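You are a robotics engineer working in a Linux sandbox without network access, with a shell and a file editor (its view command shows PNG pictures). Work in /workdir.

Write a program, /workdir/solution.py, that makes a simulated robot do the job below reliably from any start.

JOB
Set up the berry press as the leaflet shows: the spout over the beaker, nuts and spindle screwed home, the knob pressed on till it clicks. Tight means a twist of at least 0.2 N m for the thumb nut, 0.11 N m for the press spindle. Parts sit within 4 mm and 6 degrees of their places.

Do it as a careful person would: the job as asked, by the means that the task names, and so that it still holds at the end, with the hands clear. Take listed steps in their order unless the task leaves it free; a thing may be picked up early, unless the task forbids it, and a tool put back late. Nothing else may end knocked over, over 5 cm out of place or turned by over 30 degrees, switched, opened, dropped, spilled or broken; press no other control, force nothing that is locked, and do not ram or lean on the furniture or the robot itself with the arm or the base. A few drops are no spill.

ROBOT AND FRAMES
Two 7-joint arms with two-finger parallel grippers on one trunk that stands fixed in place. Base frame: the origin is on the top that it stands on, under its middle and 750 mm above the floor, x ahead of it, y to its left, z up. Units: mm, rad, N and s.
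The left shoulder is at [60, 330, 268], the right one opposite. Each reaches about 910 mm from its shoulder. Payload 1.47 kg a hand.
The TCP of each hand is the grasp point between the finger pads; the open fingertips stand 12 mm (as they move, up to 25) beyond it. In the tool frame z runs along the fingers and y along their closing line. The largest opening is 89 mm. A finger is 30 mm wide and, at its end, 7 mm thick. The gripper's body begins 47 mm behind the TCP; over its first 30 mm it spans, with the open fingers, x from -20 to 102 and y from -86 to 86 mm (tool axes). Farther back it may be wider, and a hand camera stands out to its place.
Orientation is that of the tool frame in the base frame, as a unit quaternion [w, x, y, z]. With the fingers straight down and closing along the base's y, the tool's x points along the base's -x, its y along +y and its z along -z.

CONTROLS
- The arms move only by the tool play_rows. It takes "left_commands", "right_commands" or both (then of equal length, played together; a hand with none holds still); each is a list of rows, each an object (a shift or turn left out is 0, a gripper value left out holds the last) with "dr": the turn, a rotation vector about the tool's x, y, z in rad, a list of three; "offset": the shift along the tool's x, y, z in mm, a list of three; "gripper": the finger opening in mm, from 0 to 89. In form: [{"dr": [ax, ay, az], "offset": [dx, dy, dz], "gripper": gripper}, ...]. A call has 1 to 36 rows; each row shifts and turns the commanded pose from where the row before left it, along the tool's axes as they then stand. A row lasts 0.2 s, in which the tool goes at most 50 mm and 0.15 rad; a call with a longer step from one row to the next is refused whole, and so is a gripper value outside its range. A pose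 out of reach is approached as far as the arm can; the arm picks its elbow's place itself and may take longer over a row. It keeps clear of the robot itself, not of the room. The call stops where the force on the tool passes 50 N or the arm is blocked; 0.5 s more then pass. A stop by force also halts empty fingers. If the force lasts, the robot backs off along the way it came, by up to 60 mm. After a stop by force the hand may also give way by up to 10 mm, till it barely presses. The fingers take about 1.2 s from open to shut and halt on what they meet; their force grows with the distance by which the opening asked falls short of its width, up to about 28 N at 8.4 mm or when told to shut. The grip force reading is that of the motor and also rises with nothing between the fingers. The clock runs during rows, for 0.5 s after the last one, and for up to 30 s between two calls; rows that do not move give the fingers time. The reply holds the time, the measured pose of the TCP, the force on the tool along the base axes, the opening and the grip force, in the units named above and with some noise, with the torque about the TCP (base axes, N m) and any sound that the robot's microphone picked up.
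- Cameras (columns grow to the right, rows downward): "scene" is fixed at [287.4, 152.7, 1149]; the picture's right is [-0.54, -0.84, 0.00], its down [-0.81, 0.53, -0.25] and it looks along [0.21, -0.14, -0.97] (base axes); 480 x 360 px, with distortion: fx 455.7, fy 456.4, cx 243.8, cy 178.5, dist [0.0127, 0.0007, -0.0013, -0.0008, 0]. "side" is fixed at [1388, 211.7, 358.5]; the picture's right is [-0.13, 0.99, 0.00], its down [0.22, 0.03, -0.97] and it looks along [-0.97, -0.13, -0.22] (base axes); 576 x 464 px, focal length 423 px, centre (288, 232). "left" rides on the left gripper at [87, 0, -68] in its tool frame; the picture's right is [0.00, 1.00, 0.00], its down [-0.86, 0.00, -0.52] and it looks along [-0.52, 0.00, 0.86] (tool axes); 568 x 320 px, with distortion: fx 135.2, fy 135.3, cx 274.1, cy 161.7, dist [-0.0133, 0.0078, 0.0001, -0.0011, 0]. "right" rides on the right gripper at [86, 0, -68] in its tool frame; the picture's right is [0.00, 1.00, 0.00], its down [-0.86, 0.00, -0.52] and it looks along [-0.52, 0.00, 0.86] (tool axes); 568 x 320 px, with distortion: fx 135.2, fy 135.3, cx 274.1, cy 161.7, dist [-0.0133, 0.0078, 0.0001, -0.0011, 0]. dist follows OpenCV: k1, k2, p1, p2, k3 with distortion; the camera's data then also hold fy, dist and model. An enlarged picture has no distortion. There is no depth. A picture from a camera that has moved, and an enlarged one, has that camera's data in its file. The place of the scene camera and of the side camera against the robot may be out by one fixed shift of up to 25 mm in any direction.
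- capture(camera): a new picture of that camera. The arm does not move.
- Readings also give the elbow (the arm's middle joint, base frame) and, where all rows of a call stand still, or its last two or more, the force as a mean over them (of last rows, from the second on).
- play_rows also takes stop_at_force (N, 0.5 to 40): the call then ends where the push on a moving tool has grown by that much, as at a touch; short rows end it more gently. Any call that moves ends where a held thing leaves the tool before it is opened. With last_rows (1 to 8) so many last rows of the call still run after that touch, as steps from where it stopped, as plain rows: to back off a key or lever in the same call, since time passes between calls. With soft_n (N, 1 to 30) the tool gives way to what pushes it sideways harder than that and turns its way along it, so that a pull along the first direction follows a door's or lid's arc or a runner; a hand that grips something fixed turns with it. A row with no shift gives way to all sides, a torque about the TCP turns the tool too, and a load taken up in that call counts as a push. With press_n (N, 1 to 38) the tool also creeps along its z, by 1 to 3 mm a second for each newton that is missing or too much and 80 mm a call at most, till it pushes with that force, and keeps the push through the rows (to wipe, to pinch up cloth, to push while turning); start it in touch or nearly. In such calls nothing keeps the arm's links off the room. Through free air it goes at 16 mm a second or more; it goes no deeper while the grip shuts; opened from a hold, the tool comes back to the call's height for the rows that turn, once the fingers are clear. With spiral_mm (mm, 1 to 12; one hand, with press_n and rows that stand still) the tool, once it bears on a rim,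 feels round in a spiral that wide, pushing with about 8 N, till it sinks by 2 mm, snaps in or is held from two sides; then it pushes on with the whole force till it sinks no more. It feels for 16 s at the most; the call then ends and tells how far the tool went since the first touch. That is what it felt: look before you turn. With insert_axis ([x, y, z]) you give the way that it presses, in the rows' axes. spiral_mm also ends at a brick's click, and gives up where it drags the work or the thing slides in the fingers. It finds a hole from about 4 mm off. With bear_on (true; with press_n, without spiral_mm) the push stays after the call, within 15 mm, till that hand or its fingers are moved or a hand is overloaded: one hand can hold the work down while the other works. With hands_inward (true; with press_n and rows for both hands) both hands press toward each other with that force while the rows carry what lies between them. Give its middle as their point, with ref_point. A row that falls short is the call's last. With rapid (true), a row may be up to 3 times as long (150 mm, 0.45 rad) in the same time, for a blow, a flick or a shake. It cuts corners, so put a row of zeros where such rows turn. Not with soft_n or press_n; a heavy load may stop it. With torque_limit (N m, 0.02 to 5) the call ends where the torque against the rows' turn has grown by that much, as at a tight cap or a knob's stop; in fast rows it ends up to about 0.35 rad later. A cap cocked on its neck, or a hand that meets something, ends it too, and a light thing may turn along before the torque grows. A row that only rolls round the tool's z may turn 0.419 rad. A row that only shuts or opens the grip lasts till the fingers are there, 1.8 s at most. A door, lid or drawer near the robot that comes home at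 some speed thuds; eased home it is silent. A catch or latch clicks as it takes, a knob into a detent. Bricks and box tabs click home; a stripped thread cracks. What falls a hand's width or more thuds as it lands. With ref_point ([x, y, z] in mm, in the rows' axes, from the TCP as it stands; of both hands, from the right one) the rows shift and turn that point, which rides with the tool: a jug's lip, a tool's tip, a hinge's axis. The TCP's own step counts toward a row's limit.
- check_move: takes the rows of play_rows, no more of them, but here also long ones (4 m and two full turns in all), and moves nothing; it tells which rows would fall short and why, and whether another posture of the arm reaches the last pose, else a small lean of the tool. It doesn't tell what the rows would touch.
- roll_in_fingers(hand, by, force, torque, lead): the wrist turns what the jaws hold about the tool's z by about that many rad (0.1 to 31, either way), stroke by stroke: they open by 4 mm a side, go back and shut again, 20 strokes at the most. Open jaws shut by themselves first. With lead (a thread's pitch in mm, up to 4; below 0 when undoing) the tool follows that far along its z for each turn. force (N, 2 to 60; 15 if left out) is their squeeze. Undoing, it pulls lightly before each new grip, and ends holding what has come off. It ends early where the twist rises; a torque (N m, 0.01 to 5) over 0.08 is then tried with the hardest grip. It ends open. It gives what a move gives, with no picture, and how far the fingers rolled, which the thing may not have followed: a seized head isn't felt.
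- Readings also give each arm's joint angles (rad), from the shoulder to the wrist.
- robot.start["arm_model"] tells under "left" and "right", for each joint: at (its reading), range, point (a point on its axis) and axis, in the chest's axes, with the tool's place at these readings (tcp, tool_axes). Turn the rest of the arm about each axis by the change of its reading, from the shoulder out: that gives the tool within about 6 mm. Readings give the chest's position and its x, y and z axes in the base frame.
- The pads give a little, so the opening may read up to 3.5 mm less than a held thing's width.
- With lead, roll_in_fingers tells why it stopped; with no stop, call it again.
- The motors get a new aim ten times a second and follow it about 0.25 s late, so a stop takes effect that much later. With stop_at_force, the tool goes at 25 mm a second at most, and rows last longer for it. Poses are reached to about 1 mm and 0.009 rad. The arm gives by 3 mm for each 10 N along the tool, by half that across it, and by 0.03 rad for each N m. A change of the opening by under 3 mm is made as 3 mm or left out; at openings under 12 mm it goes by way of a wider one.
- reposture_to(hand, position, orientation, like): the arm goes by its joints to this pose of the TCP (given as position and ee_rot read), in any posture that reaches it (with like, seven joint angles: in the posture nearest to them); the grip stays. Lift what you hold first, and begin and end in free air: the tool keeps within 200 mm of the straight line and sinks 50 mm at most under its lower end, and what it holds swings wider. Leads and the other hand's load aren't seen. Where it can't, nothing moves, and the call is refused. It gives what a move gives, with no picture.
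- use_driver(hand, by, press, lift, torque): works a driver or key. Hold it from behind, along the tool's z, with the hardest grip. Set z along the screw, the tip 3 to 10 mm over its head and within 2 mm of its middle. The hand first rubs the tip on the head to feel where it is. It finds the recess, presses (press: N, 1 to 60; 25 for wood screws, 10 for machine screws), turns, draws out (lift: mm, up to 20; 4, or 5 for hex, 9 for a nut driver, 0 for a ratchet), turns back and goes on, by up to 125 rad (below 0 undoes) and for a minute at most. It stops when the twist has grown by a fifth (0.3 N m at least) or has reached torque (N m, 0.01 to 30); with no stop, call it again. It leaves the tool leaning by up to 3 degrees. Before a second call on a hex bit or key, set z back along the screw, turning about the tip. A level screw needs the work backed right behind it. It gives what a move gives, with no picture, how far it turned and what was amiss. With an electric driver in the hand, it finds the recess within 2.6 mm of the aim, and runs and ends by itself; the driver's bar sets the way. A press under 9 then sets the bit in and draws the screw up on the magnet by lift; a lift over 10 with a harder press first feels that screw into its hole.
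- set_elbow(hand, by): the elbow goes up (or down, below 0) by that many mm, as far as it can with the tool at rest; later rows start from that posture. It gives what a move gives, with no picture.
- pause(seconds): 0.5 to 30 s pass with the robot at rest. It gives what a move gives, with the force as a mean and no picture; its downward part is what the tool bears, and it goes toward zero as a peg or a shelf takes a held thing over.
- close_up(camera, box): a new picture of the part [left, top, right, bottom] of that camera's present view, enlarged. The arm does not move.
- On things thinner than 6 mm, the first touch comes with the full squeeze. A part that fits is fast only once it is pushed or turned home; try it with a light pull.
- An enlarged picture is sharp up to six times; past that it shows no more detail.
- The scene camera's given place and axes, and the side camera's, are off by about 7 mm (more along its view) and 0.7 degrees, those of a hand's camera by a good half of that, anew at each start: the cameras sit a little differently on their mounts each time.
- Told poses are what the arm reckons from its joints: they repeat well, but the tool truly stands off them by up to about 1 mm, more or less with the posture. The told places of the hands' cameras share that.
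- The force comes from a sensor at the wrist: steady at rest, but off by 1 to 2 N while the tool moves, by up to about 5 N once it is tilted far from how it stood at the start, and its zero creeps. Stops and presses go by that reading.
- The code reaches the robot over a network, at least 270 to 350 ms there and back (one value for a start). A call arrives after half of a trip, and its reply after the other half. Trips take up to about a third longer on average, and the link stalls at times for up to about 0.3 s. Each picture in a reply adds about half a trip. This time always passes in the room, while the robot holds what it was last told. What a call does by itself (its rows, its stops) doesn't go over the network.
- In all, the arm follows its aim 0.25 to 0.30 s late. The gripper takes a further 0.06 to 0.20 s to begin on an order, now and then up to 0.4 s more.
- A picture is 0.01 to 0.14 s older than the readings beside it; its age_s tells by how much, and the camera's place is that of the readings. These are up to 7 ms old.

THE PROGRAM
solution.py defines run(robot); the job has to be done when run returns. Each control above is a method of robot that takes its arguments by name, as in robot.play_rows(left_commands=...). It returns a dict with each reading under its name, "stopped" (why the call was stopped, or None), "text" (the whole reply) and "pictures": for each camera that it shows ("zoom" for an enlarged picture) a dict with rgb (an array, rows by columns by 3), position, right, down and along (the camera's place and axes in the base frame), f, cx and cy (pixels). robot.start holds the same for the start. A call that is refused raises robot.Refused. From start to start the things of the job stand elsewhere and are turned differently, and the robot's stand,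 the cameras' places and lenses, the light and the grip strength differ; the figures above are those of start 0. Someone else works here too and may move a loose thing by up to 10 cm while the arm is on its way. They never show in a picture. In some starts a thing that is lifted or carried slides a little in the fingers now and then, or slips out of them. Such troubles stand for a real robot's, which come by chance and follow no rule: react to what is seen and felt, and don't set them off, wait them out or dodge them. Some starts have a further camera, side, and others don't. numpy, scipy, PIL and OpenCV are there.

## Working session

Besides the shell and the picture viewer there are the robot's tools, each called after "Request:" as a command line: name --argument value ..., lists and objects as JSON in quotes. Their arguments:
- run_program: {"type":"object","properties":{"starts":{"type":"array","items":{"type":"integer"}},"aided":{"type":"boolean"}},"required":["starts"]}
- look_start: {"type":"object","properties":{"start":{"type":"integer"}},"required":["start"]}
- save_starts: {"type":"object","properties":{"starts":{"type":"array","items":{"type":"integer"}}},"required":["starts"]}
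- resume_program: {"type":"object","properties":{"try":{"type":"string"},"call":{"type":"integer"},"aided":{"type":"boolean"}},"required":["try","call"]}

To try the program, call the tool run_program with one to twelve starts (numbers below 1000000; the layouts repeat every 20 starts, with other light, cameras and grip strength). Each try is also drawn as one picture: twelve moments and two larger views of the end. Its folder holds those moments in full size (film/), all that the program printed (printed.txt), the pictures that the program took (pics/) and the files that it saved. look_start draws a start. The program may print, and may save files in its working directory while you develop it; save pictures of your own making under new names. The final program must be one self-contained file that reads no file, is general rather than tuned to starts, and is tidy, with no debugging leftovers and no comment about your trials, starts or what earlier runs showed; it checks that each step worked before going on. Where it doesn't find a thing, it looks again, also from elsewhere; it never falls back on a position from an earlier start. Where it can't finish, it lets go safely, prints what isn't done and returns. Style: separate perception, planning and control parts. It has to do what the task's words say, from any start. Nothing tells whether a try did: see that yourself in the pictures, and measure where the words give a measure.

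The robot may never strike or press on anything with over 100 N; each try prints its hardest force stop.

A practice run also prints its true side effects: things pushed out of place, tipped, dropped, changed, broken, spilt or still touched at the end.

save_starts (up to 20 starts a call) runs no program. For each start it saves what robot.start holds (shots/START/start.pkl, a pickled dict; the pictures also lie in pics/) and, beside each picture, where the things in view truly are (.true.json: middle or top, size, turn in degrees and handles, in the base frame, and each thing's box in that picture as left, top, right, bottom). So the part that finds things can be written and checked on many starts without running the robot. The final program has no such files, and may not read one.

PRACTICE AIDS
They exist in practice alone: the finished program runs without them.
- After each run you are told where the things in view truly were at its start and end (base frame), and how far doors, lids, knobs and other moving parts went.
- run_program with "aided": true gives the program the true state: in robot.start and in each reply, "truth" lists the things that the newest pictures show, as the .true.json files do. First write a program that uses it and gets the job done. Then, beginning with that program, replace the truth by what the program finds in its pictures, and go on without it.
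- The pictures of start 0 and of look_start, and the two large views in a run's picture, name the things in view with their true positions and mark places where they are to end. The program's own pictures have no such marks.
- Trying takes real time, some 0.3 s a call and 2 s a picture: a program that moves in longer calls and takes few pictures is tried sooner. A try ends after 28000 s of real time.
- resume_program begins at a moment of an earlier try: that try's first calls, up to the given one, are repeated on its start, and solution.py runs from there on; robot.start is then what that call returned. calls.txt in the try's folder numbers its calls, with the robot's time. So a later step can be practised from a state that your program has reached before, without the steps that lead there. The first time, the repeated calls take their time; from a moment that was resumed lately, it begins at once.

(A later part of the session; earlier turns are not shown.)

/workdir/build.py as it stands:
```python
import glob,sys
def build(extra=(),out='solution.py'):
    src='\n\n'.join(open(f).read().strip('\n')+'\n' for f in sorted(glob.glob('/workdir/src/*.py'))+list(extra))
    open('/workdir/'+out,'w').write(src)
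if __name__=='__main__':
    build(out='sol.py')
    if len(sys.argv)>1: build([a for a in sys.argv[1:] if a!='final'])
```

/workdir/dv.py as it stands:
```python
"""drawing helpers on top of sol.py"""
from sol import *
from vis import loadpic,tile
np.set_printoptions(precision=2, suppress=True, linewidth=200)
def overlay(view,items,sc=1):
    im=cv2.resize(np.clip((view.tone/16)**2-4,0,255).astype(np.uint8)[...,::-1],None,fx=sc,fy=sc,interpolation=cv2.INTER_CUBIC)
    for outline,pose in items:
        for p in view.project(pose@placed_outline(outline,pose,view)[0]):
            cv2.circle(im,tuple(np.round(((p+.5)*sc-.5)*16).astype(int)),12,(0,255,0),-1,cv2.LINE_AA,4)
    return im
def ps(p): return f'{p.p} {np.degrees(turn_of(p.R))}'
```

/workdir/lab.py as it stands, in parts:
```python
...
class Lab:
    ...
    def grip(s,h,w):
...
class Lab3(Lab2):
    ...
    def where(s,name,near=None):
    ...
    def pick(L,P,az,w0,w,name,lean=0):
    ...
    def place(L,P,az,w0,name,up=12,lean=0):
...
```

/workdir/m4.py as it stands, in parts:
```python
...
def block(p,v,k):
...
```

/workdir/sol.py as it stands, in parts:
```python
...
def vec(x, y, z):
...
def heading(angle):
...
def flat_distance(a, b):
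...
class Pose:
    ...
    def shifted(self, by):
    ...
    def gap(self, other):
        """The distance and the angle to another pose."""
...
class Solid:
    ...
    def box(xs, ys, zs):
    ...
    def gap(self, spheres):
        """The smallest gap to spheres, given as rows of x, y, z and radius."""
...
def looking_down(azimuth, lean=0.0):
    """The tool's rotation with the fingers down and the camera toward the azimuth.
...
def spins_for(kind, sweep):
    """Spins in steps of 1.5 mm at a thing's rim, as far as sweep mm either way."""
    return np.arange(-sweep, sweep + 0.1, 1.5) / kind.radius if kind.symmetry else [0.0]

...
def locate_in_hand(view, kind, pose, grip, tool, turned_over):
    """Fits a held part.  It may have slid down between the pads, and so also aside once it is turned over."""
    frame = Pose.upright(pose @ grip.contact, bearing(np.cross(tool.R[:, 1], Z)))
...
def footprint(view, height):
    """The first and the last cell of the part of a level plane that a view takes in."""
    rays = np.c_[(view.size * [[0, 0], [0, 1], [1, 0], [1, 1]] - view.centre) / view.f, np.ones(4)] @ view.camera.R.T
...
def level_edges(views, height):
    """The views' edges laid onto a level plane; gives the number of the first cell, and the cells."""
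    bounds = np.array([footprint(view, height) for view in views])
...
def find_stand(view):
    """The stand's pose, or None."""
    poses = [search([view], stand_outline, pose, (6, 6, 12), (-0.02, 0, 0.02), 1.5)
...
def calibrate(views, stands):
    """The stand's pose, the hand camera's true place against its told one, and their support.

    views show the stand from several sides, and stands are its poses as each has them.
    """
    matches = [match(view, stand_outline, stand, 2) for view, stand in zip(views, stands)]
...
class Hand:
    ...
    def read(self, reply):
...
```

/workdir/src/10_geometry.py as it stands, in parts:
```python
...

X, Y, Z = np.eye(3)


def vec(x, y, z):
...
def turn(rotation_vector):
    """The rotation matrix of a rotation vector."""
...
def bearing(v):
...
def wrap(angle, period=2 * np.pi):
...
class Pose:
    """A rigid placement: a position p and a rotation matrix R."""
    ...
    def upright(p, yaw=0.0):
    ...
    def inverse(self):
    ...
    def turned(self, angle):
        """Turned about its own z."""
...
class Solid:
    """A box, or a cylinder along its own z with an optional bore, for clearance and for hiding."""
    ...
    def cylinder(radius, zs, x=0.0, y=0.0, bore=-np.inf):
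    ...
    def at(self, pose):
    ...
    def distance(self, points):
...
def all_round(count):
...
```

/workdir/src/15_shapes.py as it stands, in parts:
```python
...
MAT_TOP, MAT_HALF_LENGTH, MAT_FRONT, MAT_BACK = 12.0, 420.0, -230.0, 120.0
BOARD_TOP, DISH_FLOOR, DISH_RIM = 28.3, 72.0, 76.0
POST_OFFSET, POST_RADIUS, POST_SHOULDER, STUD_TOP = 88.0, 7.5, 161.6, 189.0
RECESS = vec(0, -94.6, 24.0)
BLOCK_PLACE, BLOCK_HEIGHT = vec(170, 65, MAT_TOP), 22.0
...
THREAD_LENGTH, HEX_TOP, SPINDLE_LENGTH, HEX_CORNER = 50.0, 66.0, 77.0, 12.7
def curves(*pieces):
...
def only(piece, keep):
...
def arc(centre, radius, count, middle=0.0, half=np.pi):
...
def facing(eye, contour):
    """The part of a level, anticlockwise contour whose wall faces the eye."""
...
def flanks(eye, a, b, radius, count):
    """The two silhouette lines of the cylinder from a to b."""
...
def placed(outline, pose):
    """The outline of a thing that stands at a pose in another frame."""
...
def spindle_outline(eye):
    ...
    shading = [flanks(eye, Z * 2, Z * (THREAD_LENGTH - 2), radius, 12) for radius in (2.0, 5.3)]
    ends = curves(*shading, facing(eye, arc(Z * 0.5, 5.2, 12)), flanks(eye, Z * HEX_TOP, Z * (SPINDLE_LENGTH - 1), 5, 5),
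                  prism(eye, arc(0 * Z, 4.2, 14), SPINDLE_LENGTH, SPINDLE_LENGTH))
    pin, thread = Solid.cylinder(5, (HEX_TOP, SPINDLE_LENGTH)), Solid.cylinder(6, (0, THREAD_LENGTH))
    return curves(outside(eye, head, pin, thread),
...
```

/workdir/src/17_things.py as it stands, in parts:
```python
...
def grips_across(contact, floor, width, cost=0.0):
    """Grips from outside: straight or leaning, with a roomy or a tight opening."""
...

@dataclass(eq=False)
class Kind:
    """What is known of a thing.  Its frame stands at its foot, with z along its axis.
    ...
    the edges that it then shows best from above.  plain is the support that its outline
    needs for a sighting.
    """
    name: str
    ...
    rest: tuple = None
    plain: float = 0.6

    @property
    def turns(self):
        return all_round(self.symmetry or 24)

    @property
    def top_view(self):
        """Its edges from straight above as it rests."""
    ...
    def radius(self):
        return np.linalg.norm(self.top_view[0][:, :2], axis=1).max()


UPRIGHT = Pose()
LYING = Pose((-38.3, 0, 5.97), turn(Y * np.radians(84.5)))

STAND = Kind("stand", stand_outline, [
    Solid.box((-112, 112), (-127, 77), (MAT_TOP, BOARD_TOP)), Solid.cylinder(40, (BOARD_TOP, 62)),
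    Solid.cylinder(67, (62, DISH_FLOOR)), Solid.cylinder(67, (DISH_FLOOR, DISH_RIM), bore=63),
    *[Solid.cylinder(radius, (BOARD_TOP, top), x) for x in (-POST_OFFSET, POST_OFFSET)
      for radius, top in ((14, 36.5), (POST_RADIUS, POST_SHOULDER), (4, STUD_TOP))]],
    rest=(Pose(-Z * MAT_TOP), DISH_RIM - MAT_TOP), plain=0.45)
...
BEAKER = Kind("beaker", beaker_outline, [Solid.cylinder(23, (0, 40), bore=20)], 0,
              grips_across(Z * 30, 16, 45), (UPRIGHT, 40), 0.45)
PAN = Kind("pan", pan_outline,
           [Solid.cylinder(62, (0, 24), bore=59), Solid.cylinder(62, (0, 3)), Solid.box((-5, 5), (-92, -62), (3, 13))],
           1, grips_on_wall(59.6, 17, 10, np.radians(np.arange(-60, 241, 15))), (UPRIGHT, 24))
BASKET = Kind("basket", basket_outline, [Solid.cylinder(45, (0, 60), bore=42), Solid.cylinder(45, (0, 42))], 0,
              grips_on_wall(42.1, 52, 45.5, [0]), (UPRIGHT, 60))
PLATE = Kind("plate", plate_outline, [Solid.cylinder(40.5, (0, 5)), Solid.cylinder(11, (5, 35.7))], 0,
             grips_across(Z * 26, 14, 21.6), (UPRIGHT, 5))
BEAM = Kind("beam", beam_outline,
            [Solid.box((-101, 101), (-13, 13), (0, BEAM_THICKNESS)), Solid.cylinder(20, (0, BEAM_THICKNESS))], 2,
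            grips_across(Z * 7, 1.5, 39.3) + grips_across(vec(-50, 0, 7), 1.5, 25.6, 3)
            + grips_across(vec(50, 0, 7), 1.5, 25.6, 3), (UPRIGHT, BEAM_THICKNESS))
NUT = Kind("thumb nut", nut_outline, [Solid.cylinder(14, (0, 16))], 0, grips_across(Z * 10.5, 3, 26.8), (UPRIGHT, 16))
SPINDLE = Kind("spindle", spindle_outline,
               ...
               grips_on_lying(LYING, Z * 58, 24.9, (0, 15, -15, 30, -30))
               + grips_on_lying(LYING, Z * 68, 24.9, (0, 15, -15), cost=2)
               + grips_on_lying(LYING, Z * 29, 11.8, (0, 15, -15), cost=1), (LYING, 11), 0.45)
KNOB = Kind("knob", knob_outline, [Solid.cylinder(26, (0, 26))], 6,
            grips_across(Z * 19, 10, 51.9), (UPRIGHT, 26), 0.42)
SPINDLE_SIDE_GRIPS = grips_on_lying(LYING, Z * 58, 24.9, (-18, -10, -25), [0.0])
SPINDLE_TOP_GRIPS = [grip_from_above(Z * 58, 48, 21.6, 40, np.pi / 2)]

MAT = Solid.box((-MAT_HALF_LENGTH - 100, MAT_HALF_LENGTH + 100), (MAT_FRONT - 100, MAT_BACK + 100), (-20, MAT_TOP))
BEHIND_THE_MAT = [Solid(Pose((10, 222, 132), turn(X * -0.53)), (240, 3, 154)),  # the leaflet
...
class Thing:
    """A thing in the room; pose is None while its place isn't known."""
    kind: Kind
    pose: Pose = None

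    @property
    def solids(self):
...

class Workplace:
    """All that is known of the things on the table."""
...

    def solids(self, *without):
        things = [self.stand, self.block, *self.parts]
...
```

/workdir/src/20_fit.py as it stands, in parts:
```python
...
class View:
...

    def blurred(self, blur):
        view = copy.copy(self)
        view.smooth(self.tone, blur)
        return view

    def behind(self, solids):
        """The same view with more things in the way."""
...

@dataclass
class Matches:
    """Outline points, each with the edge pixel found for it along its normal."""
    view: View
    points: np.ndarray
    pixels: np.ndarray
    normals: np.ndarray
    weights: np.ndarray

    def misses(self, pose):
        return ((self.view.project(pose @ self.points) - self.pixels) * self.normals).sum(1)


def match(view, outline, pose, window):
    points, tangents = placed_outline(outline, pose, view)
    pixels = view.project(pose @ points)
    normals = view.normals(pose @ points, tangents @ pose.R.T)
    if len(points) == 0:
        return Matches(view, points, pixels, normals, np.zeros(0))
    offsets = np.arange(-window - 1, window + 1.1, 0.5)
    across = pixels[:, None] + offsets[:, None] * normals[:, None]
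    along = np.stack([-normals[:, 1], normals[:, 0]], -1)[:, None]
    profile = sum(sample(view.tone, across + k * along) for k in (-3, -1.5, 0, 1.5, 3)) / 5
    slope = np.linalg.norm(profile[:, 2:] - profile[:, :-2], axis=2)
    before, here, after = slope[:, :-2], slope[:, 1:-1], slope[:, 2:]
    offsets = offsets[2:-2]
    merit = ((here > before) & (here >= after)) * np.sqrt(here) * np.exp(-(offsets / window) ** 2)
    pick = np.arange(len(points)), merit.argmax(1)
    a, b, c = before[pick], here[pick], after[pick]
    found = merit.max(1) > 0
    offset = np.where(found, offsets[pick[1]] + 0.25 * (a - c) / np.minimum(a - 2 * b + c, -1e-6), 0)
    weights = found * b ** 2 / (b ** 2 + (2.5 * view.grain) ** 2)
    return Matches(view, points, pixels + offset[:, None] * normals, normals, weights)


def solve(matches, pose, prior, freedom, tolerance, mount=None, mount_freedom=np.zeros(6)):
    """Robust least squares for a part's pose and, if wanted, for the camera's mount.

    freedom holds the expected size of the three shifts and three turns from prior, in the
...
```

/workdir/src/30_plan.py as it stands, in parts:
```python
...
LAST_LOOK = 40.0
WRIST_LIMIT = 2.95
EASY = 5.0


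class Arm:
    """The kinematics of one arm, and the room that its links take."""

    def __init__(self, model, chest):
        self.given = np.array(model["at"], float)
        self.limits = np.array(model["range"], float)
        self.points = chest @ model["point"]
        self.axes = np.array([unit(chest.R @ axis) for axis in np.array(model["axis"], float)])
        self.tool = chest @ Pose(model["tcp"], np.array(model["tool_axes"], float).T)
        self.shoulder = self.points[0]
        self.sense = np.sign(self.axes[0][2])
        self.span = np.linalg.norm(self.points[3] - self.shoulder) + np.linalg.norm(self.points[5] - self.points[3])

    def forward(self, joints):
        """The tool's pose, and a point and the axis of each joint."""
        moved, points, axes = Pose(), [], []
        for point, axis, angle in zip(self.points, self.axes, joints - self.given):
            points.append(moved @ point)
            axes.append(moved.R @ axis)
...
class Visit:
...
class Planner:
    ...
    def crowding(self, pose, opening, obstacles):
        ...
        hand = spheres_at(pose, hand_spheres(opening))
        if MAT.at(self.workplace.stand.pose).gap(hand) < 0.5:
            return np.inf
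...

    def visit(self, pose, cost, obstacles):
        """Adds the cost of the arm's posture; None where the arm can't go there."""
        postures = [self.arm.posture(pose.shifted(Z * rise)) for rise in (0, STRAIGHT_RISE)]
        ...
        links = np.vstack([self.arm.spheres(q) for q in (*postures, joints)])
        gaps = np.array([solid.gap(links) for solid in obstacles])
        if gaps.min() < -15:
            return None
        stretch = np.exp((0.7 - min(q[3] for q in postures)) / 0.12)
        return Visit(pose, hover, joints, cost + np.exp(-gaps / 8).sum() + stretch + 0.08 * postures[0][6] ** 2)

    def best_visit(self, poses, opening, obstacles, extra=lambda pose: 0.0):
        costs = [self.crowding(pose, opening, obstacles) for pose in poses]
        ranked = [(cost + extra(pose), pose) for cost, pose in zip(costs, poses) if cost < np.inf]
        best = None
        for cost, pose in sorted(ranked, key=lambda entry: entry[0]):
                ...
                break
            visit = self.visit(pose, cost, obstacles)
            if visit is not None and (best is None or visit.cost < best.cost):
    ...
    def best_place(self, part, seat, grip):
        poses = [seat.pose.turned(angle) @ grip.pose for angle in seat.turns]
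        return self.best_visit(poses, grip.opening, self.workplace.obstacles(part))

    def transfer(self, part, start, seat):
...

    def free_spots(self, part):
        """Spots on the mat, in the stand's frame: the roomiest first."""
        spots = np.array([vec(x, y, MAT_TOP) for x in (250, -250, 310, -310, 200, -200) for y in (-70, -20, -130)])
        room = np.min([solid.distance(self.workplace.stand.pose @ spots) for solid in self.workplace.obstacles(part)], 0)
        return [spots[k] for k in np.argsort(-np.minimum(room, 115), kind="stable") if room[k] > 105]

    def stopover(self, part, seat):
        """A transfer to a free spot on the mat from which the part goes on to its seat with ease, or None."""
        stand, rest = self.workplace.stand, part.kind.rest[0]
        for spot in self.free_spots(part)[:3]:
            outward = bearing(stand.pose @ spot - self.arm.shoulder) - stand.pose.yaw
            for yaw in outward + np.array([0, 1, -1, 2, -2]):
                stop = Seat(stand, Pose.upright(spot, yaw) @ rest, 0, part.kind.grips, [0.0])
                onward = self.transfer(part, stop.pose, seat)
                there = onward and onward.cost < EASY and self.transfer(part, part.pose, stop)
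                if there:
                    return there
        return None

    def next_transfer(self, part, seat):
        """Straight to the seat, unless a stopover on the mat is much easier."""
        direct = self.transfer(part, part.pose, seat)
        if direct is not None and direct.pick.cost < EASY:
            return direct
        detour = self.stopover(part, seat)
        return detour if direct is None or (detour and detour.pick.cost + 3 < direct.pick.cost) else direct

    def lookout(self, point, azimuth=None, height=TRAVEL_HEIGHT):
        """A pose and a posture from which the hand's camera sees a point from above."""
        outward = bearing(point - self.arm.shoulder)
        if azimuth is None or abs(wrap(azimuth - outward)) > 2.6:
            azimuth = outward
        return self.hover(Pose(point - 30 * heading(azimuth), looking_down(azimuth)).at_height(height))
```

```bash
cd /workdir && python3 - <<'E'
import re
def sub(f,a,b,n=1):
    s=open(f).read(); assert s.count(a)>=1,(f,a); open(f,'w').write(s.replace(a,b) if n==0 else s.replace(a,b,n))
f='src/15_shapes.py'
sub(f,'''    ends = curves(*shading, facing(eye, arc(Z * 0.5, 5.2, 12)), flanks(eye, Z * HEX_TOP, Z * (SPINDLE_LENGTH - 1), 5, 5),
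''','''    ends = curves(*shading, facing(eye, arc(Z * 0.5, 5.2, 12)),
                  flanks(eye, Z * HEX_TOP, Z * (SPINDLE_LENGTH - 1), 5, 5),
''')
f='src/17_things.py'
sub(f,'''    needs for a sighting.
    """''','''    needs for a sighting, and texture the size of the detail that is blurred away first.
    """''')
sub(f,'''    plain: float = 0.6

''','''    plain: float = 0.6
    texture: float = 0.0

''')
sub(f,'''        return np.linalg.norm(self.top_view[0][:, :2], axis=1).max()
''','''        return np.linalg.norm(self.top_view[0][:, :2], axis=1).max()

    def bounds(self, pose, margin):
        """Points all round it as it stands at a pose."""
        return pose @ np.vstack([solid.pose @ (CORNERS * (solid.half + margin)) for solid in self.solids])
''')
sub(f,'''NUT = Kind("thumb nut", nut_outline, [Solid.cylinder(14, (0, 16))], 0, grips_across(Z * 10.5, 3, 26.8), (UPRIGHT, 16))''',
'''NUT = Kind("thumb nut", nut_outline, [Solid.cylinder(14, (0, 16))], 0, grips_across(Z * 10.5, 3, 26.8), (UPRIGHT, 16))''')
sub(f,'''(0, 15, -15), cost=1), (LYING, 11), 0.45)''','''(0, 15, -15), cost=1), (LYING, 11), 0.46, 1.0)''')
sub(f,'''SPINDLE_SIDE_GRIPS =''','''NUT_TOP_GRIPS = NUT.grips[:2]
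SPINDLE_SIDE_GRIPS =''')
sub(f,'''    """A thing in the room; pose is None while its place isn't known."""
    kind: Kind
    pose: Pose = None
''','''    """A thing in the room; pose is None while its place isn't known."""
    kind: Kind
    pose: Pose = None
    fitted: bool = False
''')
s=open(f).read()
a=s.index('@dataclass(eq=False)\nclass Seat'); b=s.index('class Workplace')
s=s[:a]+'''@dataclass
class Thread:
    """travel is the way from first resting on the thread to home, pace the turn in one row."""
    pitch: float
    travel: float
    torque: float
    pace: float


@dataclass(eq=False)
class Seat:
    """Where a part is to be set down, in the frame of the thing that takes it.

    entry is the height above that place at which the two may first touch.  grips are those
    that may bring the part there, and turns are its turns about its z that will do.  Once
    there, it is screwed along a thread, or pressed till it clicks, or just let go.  A part
    that lies on its side is first stood up in the seat named by via.
    """
    base: Thing
    place: Pose
    entry: float
    grips: list
    turns: np.ndarray = field(default_factory=lambda: all_round(24))
    thread: Thread = None
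    clicks: bool = False
    via: "Seat" = None

    @property
    def pose(self):
        return self.base.pose @ self.place

    def nearest(self, pose):
        """The seated pose that is turned most like the given one."""
        spin = (self.pose.inverse() @ pose).yaw
        return self.pose.turned(spin if len(self.turns) > 2 else min(self.turns, key=lambda a: abs(wrap(a - spin))))


'''+s[b:]
s=s.replace('''    def solids(self, *without):''','''    @property
    def loose_parts(self):
        return [part for part in self.parts if not part.fitted]

    def solids(self, *without):''')
open(f,'w').write(s)
f='src/10_geometry.py'
sub(f,'''X, Y, Z = np.eye(3)
''','''X, Y, Z = np.eye(3)
CORNERS = np.array([(x, y, z) for x in (-1, 1) for y in (-1, 1) for z in (-1, 1)])
''')
f='src/20_fit.py'
sub(f,'''    def blurred(self, blur):
        view = copy.copy(self)
        view.smooth(self.tone, blur)
        return view
''','''    def blurred(self, blur):
        view = copy.copy(self)
        if blur > 0:
            view.smooth(self.tone, blur)
        return view
''')
E
cat > src/25_find.py <<'E'
# ======================================================================================
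# Perception: finding things, and telling exactly where they are
# ======================================================================================

CELL = 1.5
FAINT = 0.3


def locate(views, kind, pose, frame, freedom, spans, spins=(0.0,)):
    """Fits a thing's outline near a pose; gives the fitted pose and its support.

    freedom (see solve), the spans of the search along each axis and its spins about z
    are all meant in the given frame.
    """
    inner = frame.inverse() @ pose
    outline = placed(kind.outline, inner)
    views = [view.blurred(kind.texture * view.scale(frame.p))
             for view in views if len(placed_outline(outline, frame, view)[0])]
    if not views:
        return pose, 0.0
    frame, score = refine(views, outline, search(views, outline, frame, spans, spins), freedom)
    return frame @ inner, score


def spins_for(kind, sweep):
    """Spins in steps of 1.5 mm at a thing's rim, as far as sweep mm either way."""
    return np.arange(-sweep, sweep + 0.1, 1.5) / kind.radius if kind.symmetry else [0.0]


def locate_part(views, kind, pose):
    """Fits a part that lies or stands near a pose; gives the fitted pose and its support."""
    frame = Pose(np.mean([solid.at(pose).pose.p for solid in kind.solids], 0))
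    freedom = (4, 4, 0.5, 0.003, 0.003, 0.1 * bool(kind.symmetry))
    return locate(views, kind, pose, frame, freedom, (5, 5, 0), spins_for(kind, 6))


def locate_in_hand(views, kind, pose, grip, tool, turned_over):
    """Fits a held part.  It may have slid down between the pads, and so also aside once it is turned over."""
    frame = Pose.upright(pose @ grip.contact, bearing(np.cross(tool.R[:, 1], Z)))
    aside, lean = (3.0, 0.02) if turned_over else (0.4, 0.006)
    freedom = (aside, 1, 4, 0.006, lean, 0.02 * bool(kind.symmetry))
    return locate(views, kind, pose, frame, freedom, (2 + 2 * aside, 2, 10), spins_for(kind, 3))


def locate_seat(views, seat):
    """How far the views have a seat from where it is taken to be, as a motion in the base frame."""
    mouth, base = seat.place.p + Z * seat.entry, seat.base.pose

    def landmarks(eye):
        edges = seat.base.kind.outline(eye)
        return only(edges, np.abs(edges[0][:, 2] - mouth[2]) < 55)

    pose, score = locate(views, replace(seat.base.kind, outline=landmarks), base, Pose(base @ mouth),
                         (1.5, 1.5, 0.5, 0, 0, 0.01), (3, 3, 0))
    return pose @ base.inverse() if score > FAINT else Pose()


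def footprint(view, height):
    """The first and the last cell of the part of a level plane that a view takes in."""
    pixels = view.size * [[0, 0], [0, 1], [1, 0], [1, 1]]
    rays = np.c_[(pixels - view.centre) / view.f, np.ones(4)] @ view.camera.R.T
    descent = np.maximum(-rays[:, 2:], 0.55 * np.linalg.norm(rays, axis=1, keepdims=True))
    cells = ((view.camera.p + rays * (view.camera.p[2] - height) / descent)[:, :2] / CELL).astype(int)
    return cells.min(0), cells.max(0)


def level_edges(views, height):
    """The views' edges laid onto a level plane; gives the number of the first cell, and the cells."""
    bounds = np.array([footprint(view, height) for view in views])
    first = bounds[:, 0].min(0)
    shape = (bounds[:, 1].max(0) - first)[::-1]
    total, count = np.zeros((*shape, 2), np.float32), np.zeros(shape, np.float32)
    for view, (low, high) in zip(views, bounds):
        xs, ys = np.meshgrid(np.arange(low[0], high[0]) * CELL, np.arange(low[1], high[1]) * CELL)
        points = np.dstack([xs, ys, np.full(xs.shape, height)])
        pixels = view.project(points)
        valid = view.inside(pixels, 4)
        if not valid.any():
            continue
        image = sample(cv2.GaussianBlur(view.tone, (0, 0), 0.4 * CELL * view.scale(points[valid].mean(0))), pixels)
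        part = np.s_[low[1] - first[1]:high[1] - first[1], low[0] - first[0]:high[0] - first[0]]
        total[part] += edge_field(image, valid) * valid[..., None]
        count[part] += valid
    return first, cv2.GaussianBlur(total / np.maximum(count, 1)[..., None], (0, 0), 0.6)


def template(points, tangents, half):
    cells = np.round(points / CELL).astype(int) + half
    image = np.zeros((2 * half + 1, 2 * half + 1, 2), np.float32)
    np.add.at(image, (cells[:, 1], cells[:, 0]), doubled(np.cross(tangents, Z)) / len(points))
    return image


def candidates(views, kind, count, allowed=lambda spots: np.ones(len(spots), bool)):
    """The poses, at allowed spots, in which a thing's level edges best match those in the views."""
    rest, level = kind.rest
    first, edges = level_edges(views, MAT_TOP + level)
    points, tangents = kind.top_view
    points, tangents = only((points, tangents), (np.abs(points[:, 2] - level) < 8) & (np.abs(tangents[:, 2]) < 0.5))
    half = int(np.linalg.norm(points[:, :2], axis=1).max() / CELL) + 2
    edges = np.pad(edges, ((half, half), (half, half), (0, 0)))
    looks_round = np.abs((points * tangents).sum(1)).max() < 0.1
    yaws = [0.0] if looks_round else np.arange(0, 2 * np.pi / (1 if rest.tilt > 0.1 else kind.symmetry), 3 / half)
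    scores, best_yaws = -np.inf, 0.0
    for yaw in yaws:
        R = turn(Z * yaw)
        score = cv2.matchTemplate(edges, template(points @ R.T, tangents @ R.T, half), cv2.TM_CCORR)
        scores, best_yaws = np.maximum(scores, score), np.where(score > scores, yaw, best_yaws)
    rows, columns = np.nonzero((scores == cv2.dilate(scores, np.ones((13, 13)))) & (scores > 0.3 * scores.max()))
    spots = np.c_[(np.c_[columns, rows] + first) * CELL, np.full(len(rows), MAT_TOP)]
    free = np.nonzero(allowed(spots))[0]
    for k in free[np.argsort(-scores[rows[free], columns[free]])][:count]:
        pose = Pose.upright(spots[k], best_yaws[rows[k], columns[k]]) @ rest
        if looks_round and kind.symmetry:
            near = [view for view in views if len(placed_outline(kind.outline, pose, view)[0])]
            pose = search(near, kind.outline, pose, (2, 2, 0), all_round(120), 2.0)
        yield pose


def best_sighting(sightings, least):
    pose, score = max(sightings, key=lambda sighting: sighting[1], default=(None, 0.0))
    return pose if score > least else None


def find_stand(view):
    """The stand's pose, or None."""
    poses = [search([view], stand_outline, pose, (6, 6, 12), (-0.02, 0, 0.02), 1.5)
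             for pose in candidates([view], STAND, 3)]
    freedom = (5, 5, 10, 0.01, 0.01, 0.03)
    return best_sighting([refine([view], stand_outline, pose, freedom, (3, 2, 2)) for pose in poses], STAND.plain)


def find_part(views, part, workplace):
    """A part's pose: where it was, or else wherever on the mat the views show one of its kind; or None."""
    kind, others = part.kind, workplace.solids(part)
    views = [view.behind(others) for view in views]

    def allowed(spots):
        room = np.min([solid.distance(spots + 2 * Z) for solid in others], 0)
        return (room > kind.solids[0].half[:2].min() - 4) & (MAT.at(workplace.stand.pose).distance(spots) < 1)

    there = part.pose and best_sighting([locate_part(views, kind, part.pose)], kind.plain)
    if there:
        return there
    poses = candidates(views, kind, 12 if kind.texture else 4, allowed)
    return best_sighting([locate_part(views, kind, pose) for pose in poses], kind.plain)


def calibrate(views, stands):
    """The stand's pose, the hand camera's true place against its told one, and their support.

    views show the stand from several sides, and stands are its poses as each has them.
    """
    matches = [match(view, stand_outline, stand, 2) for view, stand in zip(views, stands)]
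    prior = Pose.upright(np.mean([stand.p for stand in stands], 0) * [1, 1, 0], stands[0].yaw)
    freedom, mount_freedom = (20, 20, 0, 0, 0, 0.05), (4, 4, 6, 0.007, 0.007, 0.007)
    stand, mount = prior, Pose()
    for tolerance in (50, 10, 3, 1):
        stand, mount = solve(matches, stand, prior, freedom, tolerance, mount, mount_freedom)
    for window in (3, 2):
        matches = [match(view, stand_outline, stand, window) for view in views]
        stand, mount = solve(matches, stand, prior, freedom, window / 3, mount, mount_freedom)
    return stand, mount, min(support([view], stand_outline, stand) for view in views)
E
python3 build.py && cat > tq.py <<'E'
from ts import *
# where do parts lie in the stand frame?
import collections
R=collections.defaultdict(list)
for i in range(20):
    T=layout(i)
    for p in T.parts: R[p.kind.name].append((T.stand.pose.inverse()@p.pose@p.kind.rest[0].inverse()).p[:2])
for k,v in R.items(): v=np.array(v); print(k,v.min(0),v.max(0))
E
python3 tq.py
```

```text
pan [-378.92 -148.88] [-194.45   68.23]
basket [-390.32 -211.71] [-84.15  30.12]
plate [ 103.94 -215.95] [382.54 109.32]
beam [ 239.71 -182.01] [378.3  102.25]
knob [ -97.58 -223.73] [370.52  52.75]
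spindle [ -86.27 -218.78] [369.82 110.03]
thumb nut [-150.61 -223.73] [388.91  74.67]
beaker [-383.25 -223.02] [58.69 20.22]
```

```bash
cd /workdir && python3 - <<'E'
def sub(f,a,b):
    s=open(f).read(); assert s.count(a)==1,(f,a,s.count(a)); open(f,'w').write(s.replace(a,b))
f='src/17_things.py'
sub(f,'''MAT = Solid.box((-MAT_HALF_LENGTH - 100, MAT_HALF_LENGTH + 100), (MAT_FRONT - 100, MAT_BACK + 100), (-20, MAT_TOP))''',
'''MAT = Solid.box((-MAT_HALF_LENGTH, MAT_HALF_LENGTH), (MAT_FRONT, MAT_BACK), (0, MAT_TOP))''')
sub('src/25_find.py','distance(spots) < 1)','distance(spots) < 35)')
f='src/30_plan.py'
sub(f,'''        if MAT.at(self.workplace.stand.pose).gap(hand) < 0.5:''','''        if (hand[:, 2] - hand[:, 3]).min() < MAT_TOP + 0.5:''')
sub(f,'''    def visit(self, pose, cost, obstacles):
        """Adds the cost of the arm's posture; None where the arm can't go there."""''','''    def visit(self, pose, cost, obstacles, wrist):
        """Adds the cost of the arm's posture, with the wrist best at the given angle; None where it can't be had."""''')
sub(f,'''        gaps = np.array([solid.gap(links) for solid in obstacles])
        if gaps.min() < -15:
            return None
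        stretch = np.exp((0.7 - min(q[3] for q in postures)) / 0.12)
        return Visit(pose, hover, joints, cost + np.exp(-gaps / 8).sum() + stretch + 0.08 * postures[0][6] ** 2)

    def best_visit(self, poses, opening, obstacles, extra=lambda pose: 0.0):''','''        gaps = np.array([solid.gap(links) for solid in obstacles])
        slope = np.linspace(pose.p + Z * STRAIGHT_RISE, hover.p, 5)
        way_in = np.c_[slope, np.full(len(slope), 60.0)][2:-1]
        if gaps.min() < -15 or (flat_distance(pose.p, hover.p) > 1 and min(s.gap(way_in) for s in obstacles) < 0):
            return None
        stretch = np.exp((0.7 - min(q[3] for q in postures)) / 0.12)
        twist = 0.08 * (postures[0][6] - wrist) ** 2
        return Visit(pose, hover, joints, cost + np.exp(-gaps / 8).sum() + stretch + twist)

    def best_visit(self, poses, opening, obstacles, extra=lambda pose: 0.0, wrist=0.0):''')
sub(f,'''self.visit(pose, cost, obstacles)''','''self.visit(pose, cost, obstacles, wrist)''')
sub(f,'''        return self.best_visit(poses, grip.opening, self.workplace.obstacles(part))
''','''        wrist = WRIST_SWING if seat.thread else 0.0
        return self.best_visit(poses, grip.opening, self.workplace.obstacles(part), wrist=wrist)
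''')
s=open(f).read()
a=s.index('    def free_spots'); b=s.index('    def lookout')
s=s[:a]+'''    def free_spots(self, part):
        """Spots on the mat, in the stand's frame: the roomiest first."""
        spots = np.array([vec(x, y, MAT_TOP) for x in (250, -250, 310, -310, 200, -200) for y in (-70, -20, -130)])
        points = self.workplace.stand.pose @ spots
        room = np.min([solid.distance(points) for solid in self.workplace.obstacles(part)], 0) - part.kind.radius
        return [spots[k] for k in np.argsort(-np.minimum(room, 80), kind="stable") if room[k] > 30]

    def stopover(self, part, seat):
        """A transfer to a free spot on the mat, with the cost of going on from there included; or None."""
        stand, rest, best = self.workplace.stand, part.kind.rest[0], None
        for spot in self.free_spots(part)[:3]:
            outward = bearing(stand.pose @ spot - self.arm.shoulder) - stand.pose.yaw
            for yaw in outward + np.array([0, 1, -1, 2, -2] if part.kind.symmetry else [0]):
                turns = [0.0] if part.kind.symmetry else all_round(24)
                stop = Seat(stand, Pose.upright(spot, yaw) @ rest, 0, part.kind.grips, turns)
                onward = self.transfer(part, stop.pose, seat)
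                there = onward and self.transfer(part, part.pose, stop)
                if there and (best is None or there.cost + onward.cost < best.cost):
                    best = replace(there, cost=there.cost + onward.cost)
                if there and onward.cost < EASY:
                    return best
        return best

    def next_transfer(self, part, seat):
        """Straight to the seat, unless a stopover on the mat is much easier."""
        if seat.via and part.pose.tilt > 0.5:
            seat = seat.via
        direct = self.transfer(part, part.pose, seat)
        if direct is not None and direct.cost < EASY + 3:
            return direct
        detour = self.stopover(part, seat)
        return detour if direct is None or (detour and detour.cost + 3 < direct.cost) else direct

'''+s[b:]
s=s.replace('''WRIST_LIMIT = 2.95
EASY = 5.0
''','''WRIST_LIMIT = 2.95
WRIST_SWING = np.radians(150)
EASY = 5.0


def leaflet_steps(workplace):
    """Each part with its seat, in the leaflet's order."""
    stand, nuts = workplace.stand, workplace.all_of(NUT)
    beaker, pan, basket, plate, beam, spindle, knob = (
        workplace.all_of(kind)[0] for kind in (BEAKER, PAN, BASKET, PLATE, BEAM, SPINDLE, KNOB))
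    block_seat = Seat(workplace.block, Pose(), BLOCK_HEIGHT, SPINDLE_SIDE_GRIPS)
    return [(beaker, Seat(stand, Pose(RECESS), 4.3, BEAKER.grips)),
            (pan, Seat(stand, Pose(Z * DISH_FLOOR), 4, PAN.grips, [0.0])),
            (basket, Seat(pan, Pose(Z * 4), 6, BASKET.grips)),
            (plate, Seat(basket, Pose(Z * 42), 18, PLATE.grips)),
            (beam, Seat(stand, Pose(Z * POST_SHOULDER), STUD_TOP - POST_SHOULDER, BEAM.grips, [0.0, np.pi])),
            *[(nut, Seat(beam, Pose((x, 0, 22.4)), 5, NUT_TOP_GRIPS, thread=Thread(1.25, 8.2, 0.3, 0.4)))
              for nut, x in zip(nuts, (POST_OFFSET, -POST_OFFSET))],
            (spindle, Seat(beam, Pose(Z * 8.4), 5.6, SPINDLE_TOP_GRIPS, thread=Thread(4, 14.5, 0.18, 0.15),
                           via=block_seat)),
            (knob, Seat(spindle, Pose(Z * 67.5), 10, KNOB.grips, clicks=True))]
''')
open(f,'w').write(s)
E
python3 build.py && cat > tp.py <<'E'
from dv import *
import pickle,json,time,sys
NAMES={'juice beaker':BEAKER,'juice pan':PAN,'currant basket':BASKET,'pressing plate':PLATE,'cross beam':BEAM,'thumb nut':NUT,'press spindle':SPINDLE,'star knob':KNOB}
def true_pose(t):
    k=NAMES[t['name']]; c=np.array(t['centre'])*[1,1,0]+Z*12; y=np.radians(t['yaw'])
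    if k is SPINDLE: return Pose.upright(c,y-np.pi/2)@LYING
    if k is PAN: return Pose.upright(c-15*heading(y-np.pi/2),y)
    return Pose.upright(c,y)
def layout(i):
    T={}
    for c in ('scene','left','right','side'):
        for k in json.load(open(f'shots/{i%20}/pics/000_{c}.true.json'))['things']:
            if k['name'] in NAMES: T[(k['name'],tuple(k['centre']))]=k
    W=Workplace(); W.stand.pose=Pose.upright(vec(396.3,70.7,0)+(vec(35,35,0) if i%20==8 else 0),np.pi/4); W.block.pose=W.stand.pose@Pose(BLOCK_PLACE)
    for t in T.values():
        [p for p in W.all_of(NAMES[t['name']]) if p.pose is None][0].pose=true_pose(t)
    return W
def setup(i):
    s=pickle.load(open(f'shots/{i}/start.pkl','rb')); W=layout(i)
    chest=Pose(s['chest position'],np.array(s['chest axes']).T)
    A=Arm(s['arm_model']['left'],chest); B=Arm(s['arm_model']['right'],chest)
    q=B.posture(Pose((330,-560,420),looking_down(-.7)))
    W.robot_solids=[Solid.cylinder(r,(z-r,z+r),x,y) for x,y,z,r in B.spheres(q)[:5]]+[Solid.cylinder(63,(0,320),60,-330),Solid.cylinder(35,(0,1200),25,0),Solid.cylinder(60,(0,120),25,0)]
    return W,Planner(A,W)
def plan_all(W,P,show=5):
    out=[]
    for n,(part,seat) in enumerate(leaflet_steps(W)):
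      for k in range(4):
        r=P.next_transfer(part,seat)
        if r is None: out.append(f'{part.kind.name[-4:]} NONE'); part.pose=seat.pose; break
        stop=r.seat is not seat and r.seat is not seat.via
        if stop or r.grip.cost+r.pick.cost+r.place.cost>show: out.append(f'{part.kind.name[-4:]} {"STOP" if stop else ""} w{r.grip.width:.0f}/{r.grip.opening:.0f} lean {np.degrees(np.arccos(-r.pick.pose.R[2,2])):.0f} {r.grip.cost:.1f}+{r.pick.cost:.1f}+{r.place.cost:.1f}')
        part.pose=r.place.pose@r.grip.pose.inverse()
        if r.seat is seat: break
      else: out.append('LOOP')
      if seat.thread: part.pose=part.pose.shifted(-Z*seat.thread.travel)
    return out
if __name__=='__main__':
  for i in map(int,sys.argv[1:]):
    W,P=setup(i); t=time.time()
    print(i,' | '.join(plan_all(W,P)),'%.1fs'%(time.time()-t),flush=True)
E
(python3 tp.py 0 1 2 3 4 5 6 7 8 9 > tmp/p1.txt 2>&1 & python3 tp.py 10 11 12 13 14 15 16 17 18 19 > tmp/p2.txt 2>&1; wait); cat tmp/p1.txt tmp/p2.txt
```

```text
0 ndle  w25/32 lean 18 1.0+2.9+2.3 5.1s
1  nut STOP w27/42 lean 15 1.2+5.7+0.0 | ndle STOP w12/19 lean 15 3.2+3.9+0.0 8.1s
2  7.2s
3 ndle STOP w12/24 lean 0 1.0+1.6+0.1 4.4s
4  4.6s
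5 ndle STOP w25/37 lean 15 1.2+1.5+0.1 11.0s
6  7.5s
7  6.9s
8 ndle STOP w12/24 lean 0 1.0+2.1+0.4 10.3s
9  7.4s
10  7.1s
11 beam  w26/41 lean 30 5.5+1.6+0.5 6.7s
12 ndle STOP w12/24 lean 15 2.2+4.5+0.0 6.2s
13 ndle  w25/37 lean 25 0.6+4.3+1.6 5.0s
14 ndle STOP w25/37 lean 0 0.0+1.0+0.2 8.4s
15 ndle STOP w12/24 lean 15 2.2+4.9+0.1 9.4s
16 ndle  w25/37 lean 25 0.6+4.3+1.6 5.5s
17 ndle STOP w12/24 lean 15 2.2+6.1+0.0 6.8s
18 ndle STOP w25/37 lean 0 0.0+2.4+0.2 6.5s
19  4.9s
```

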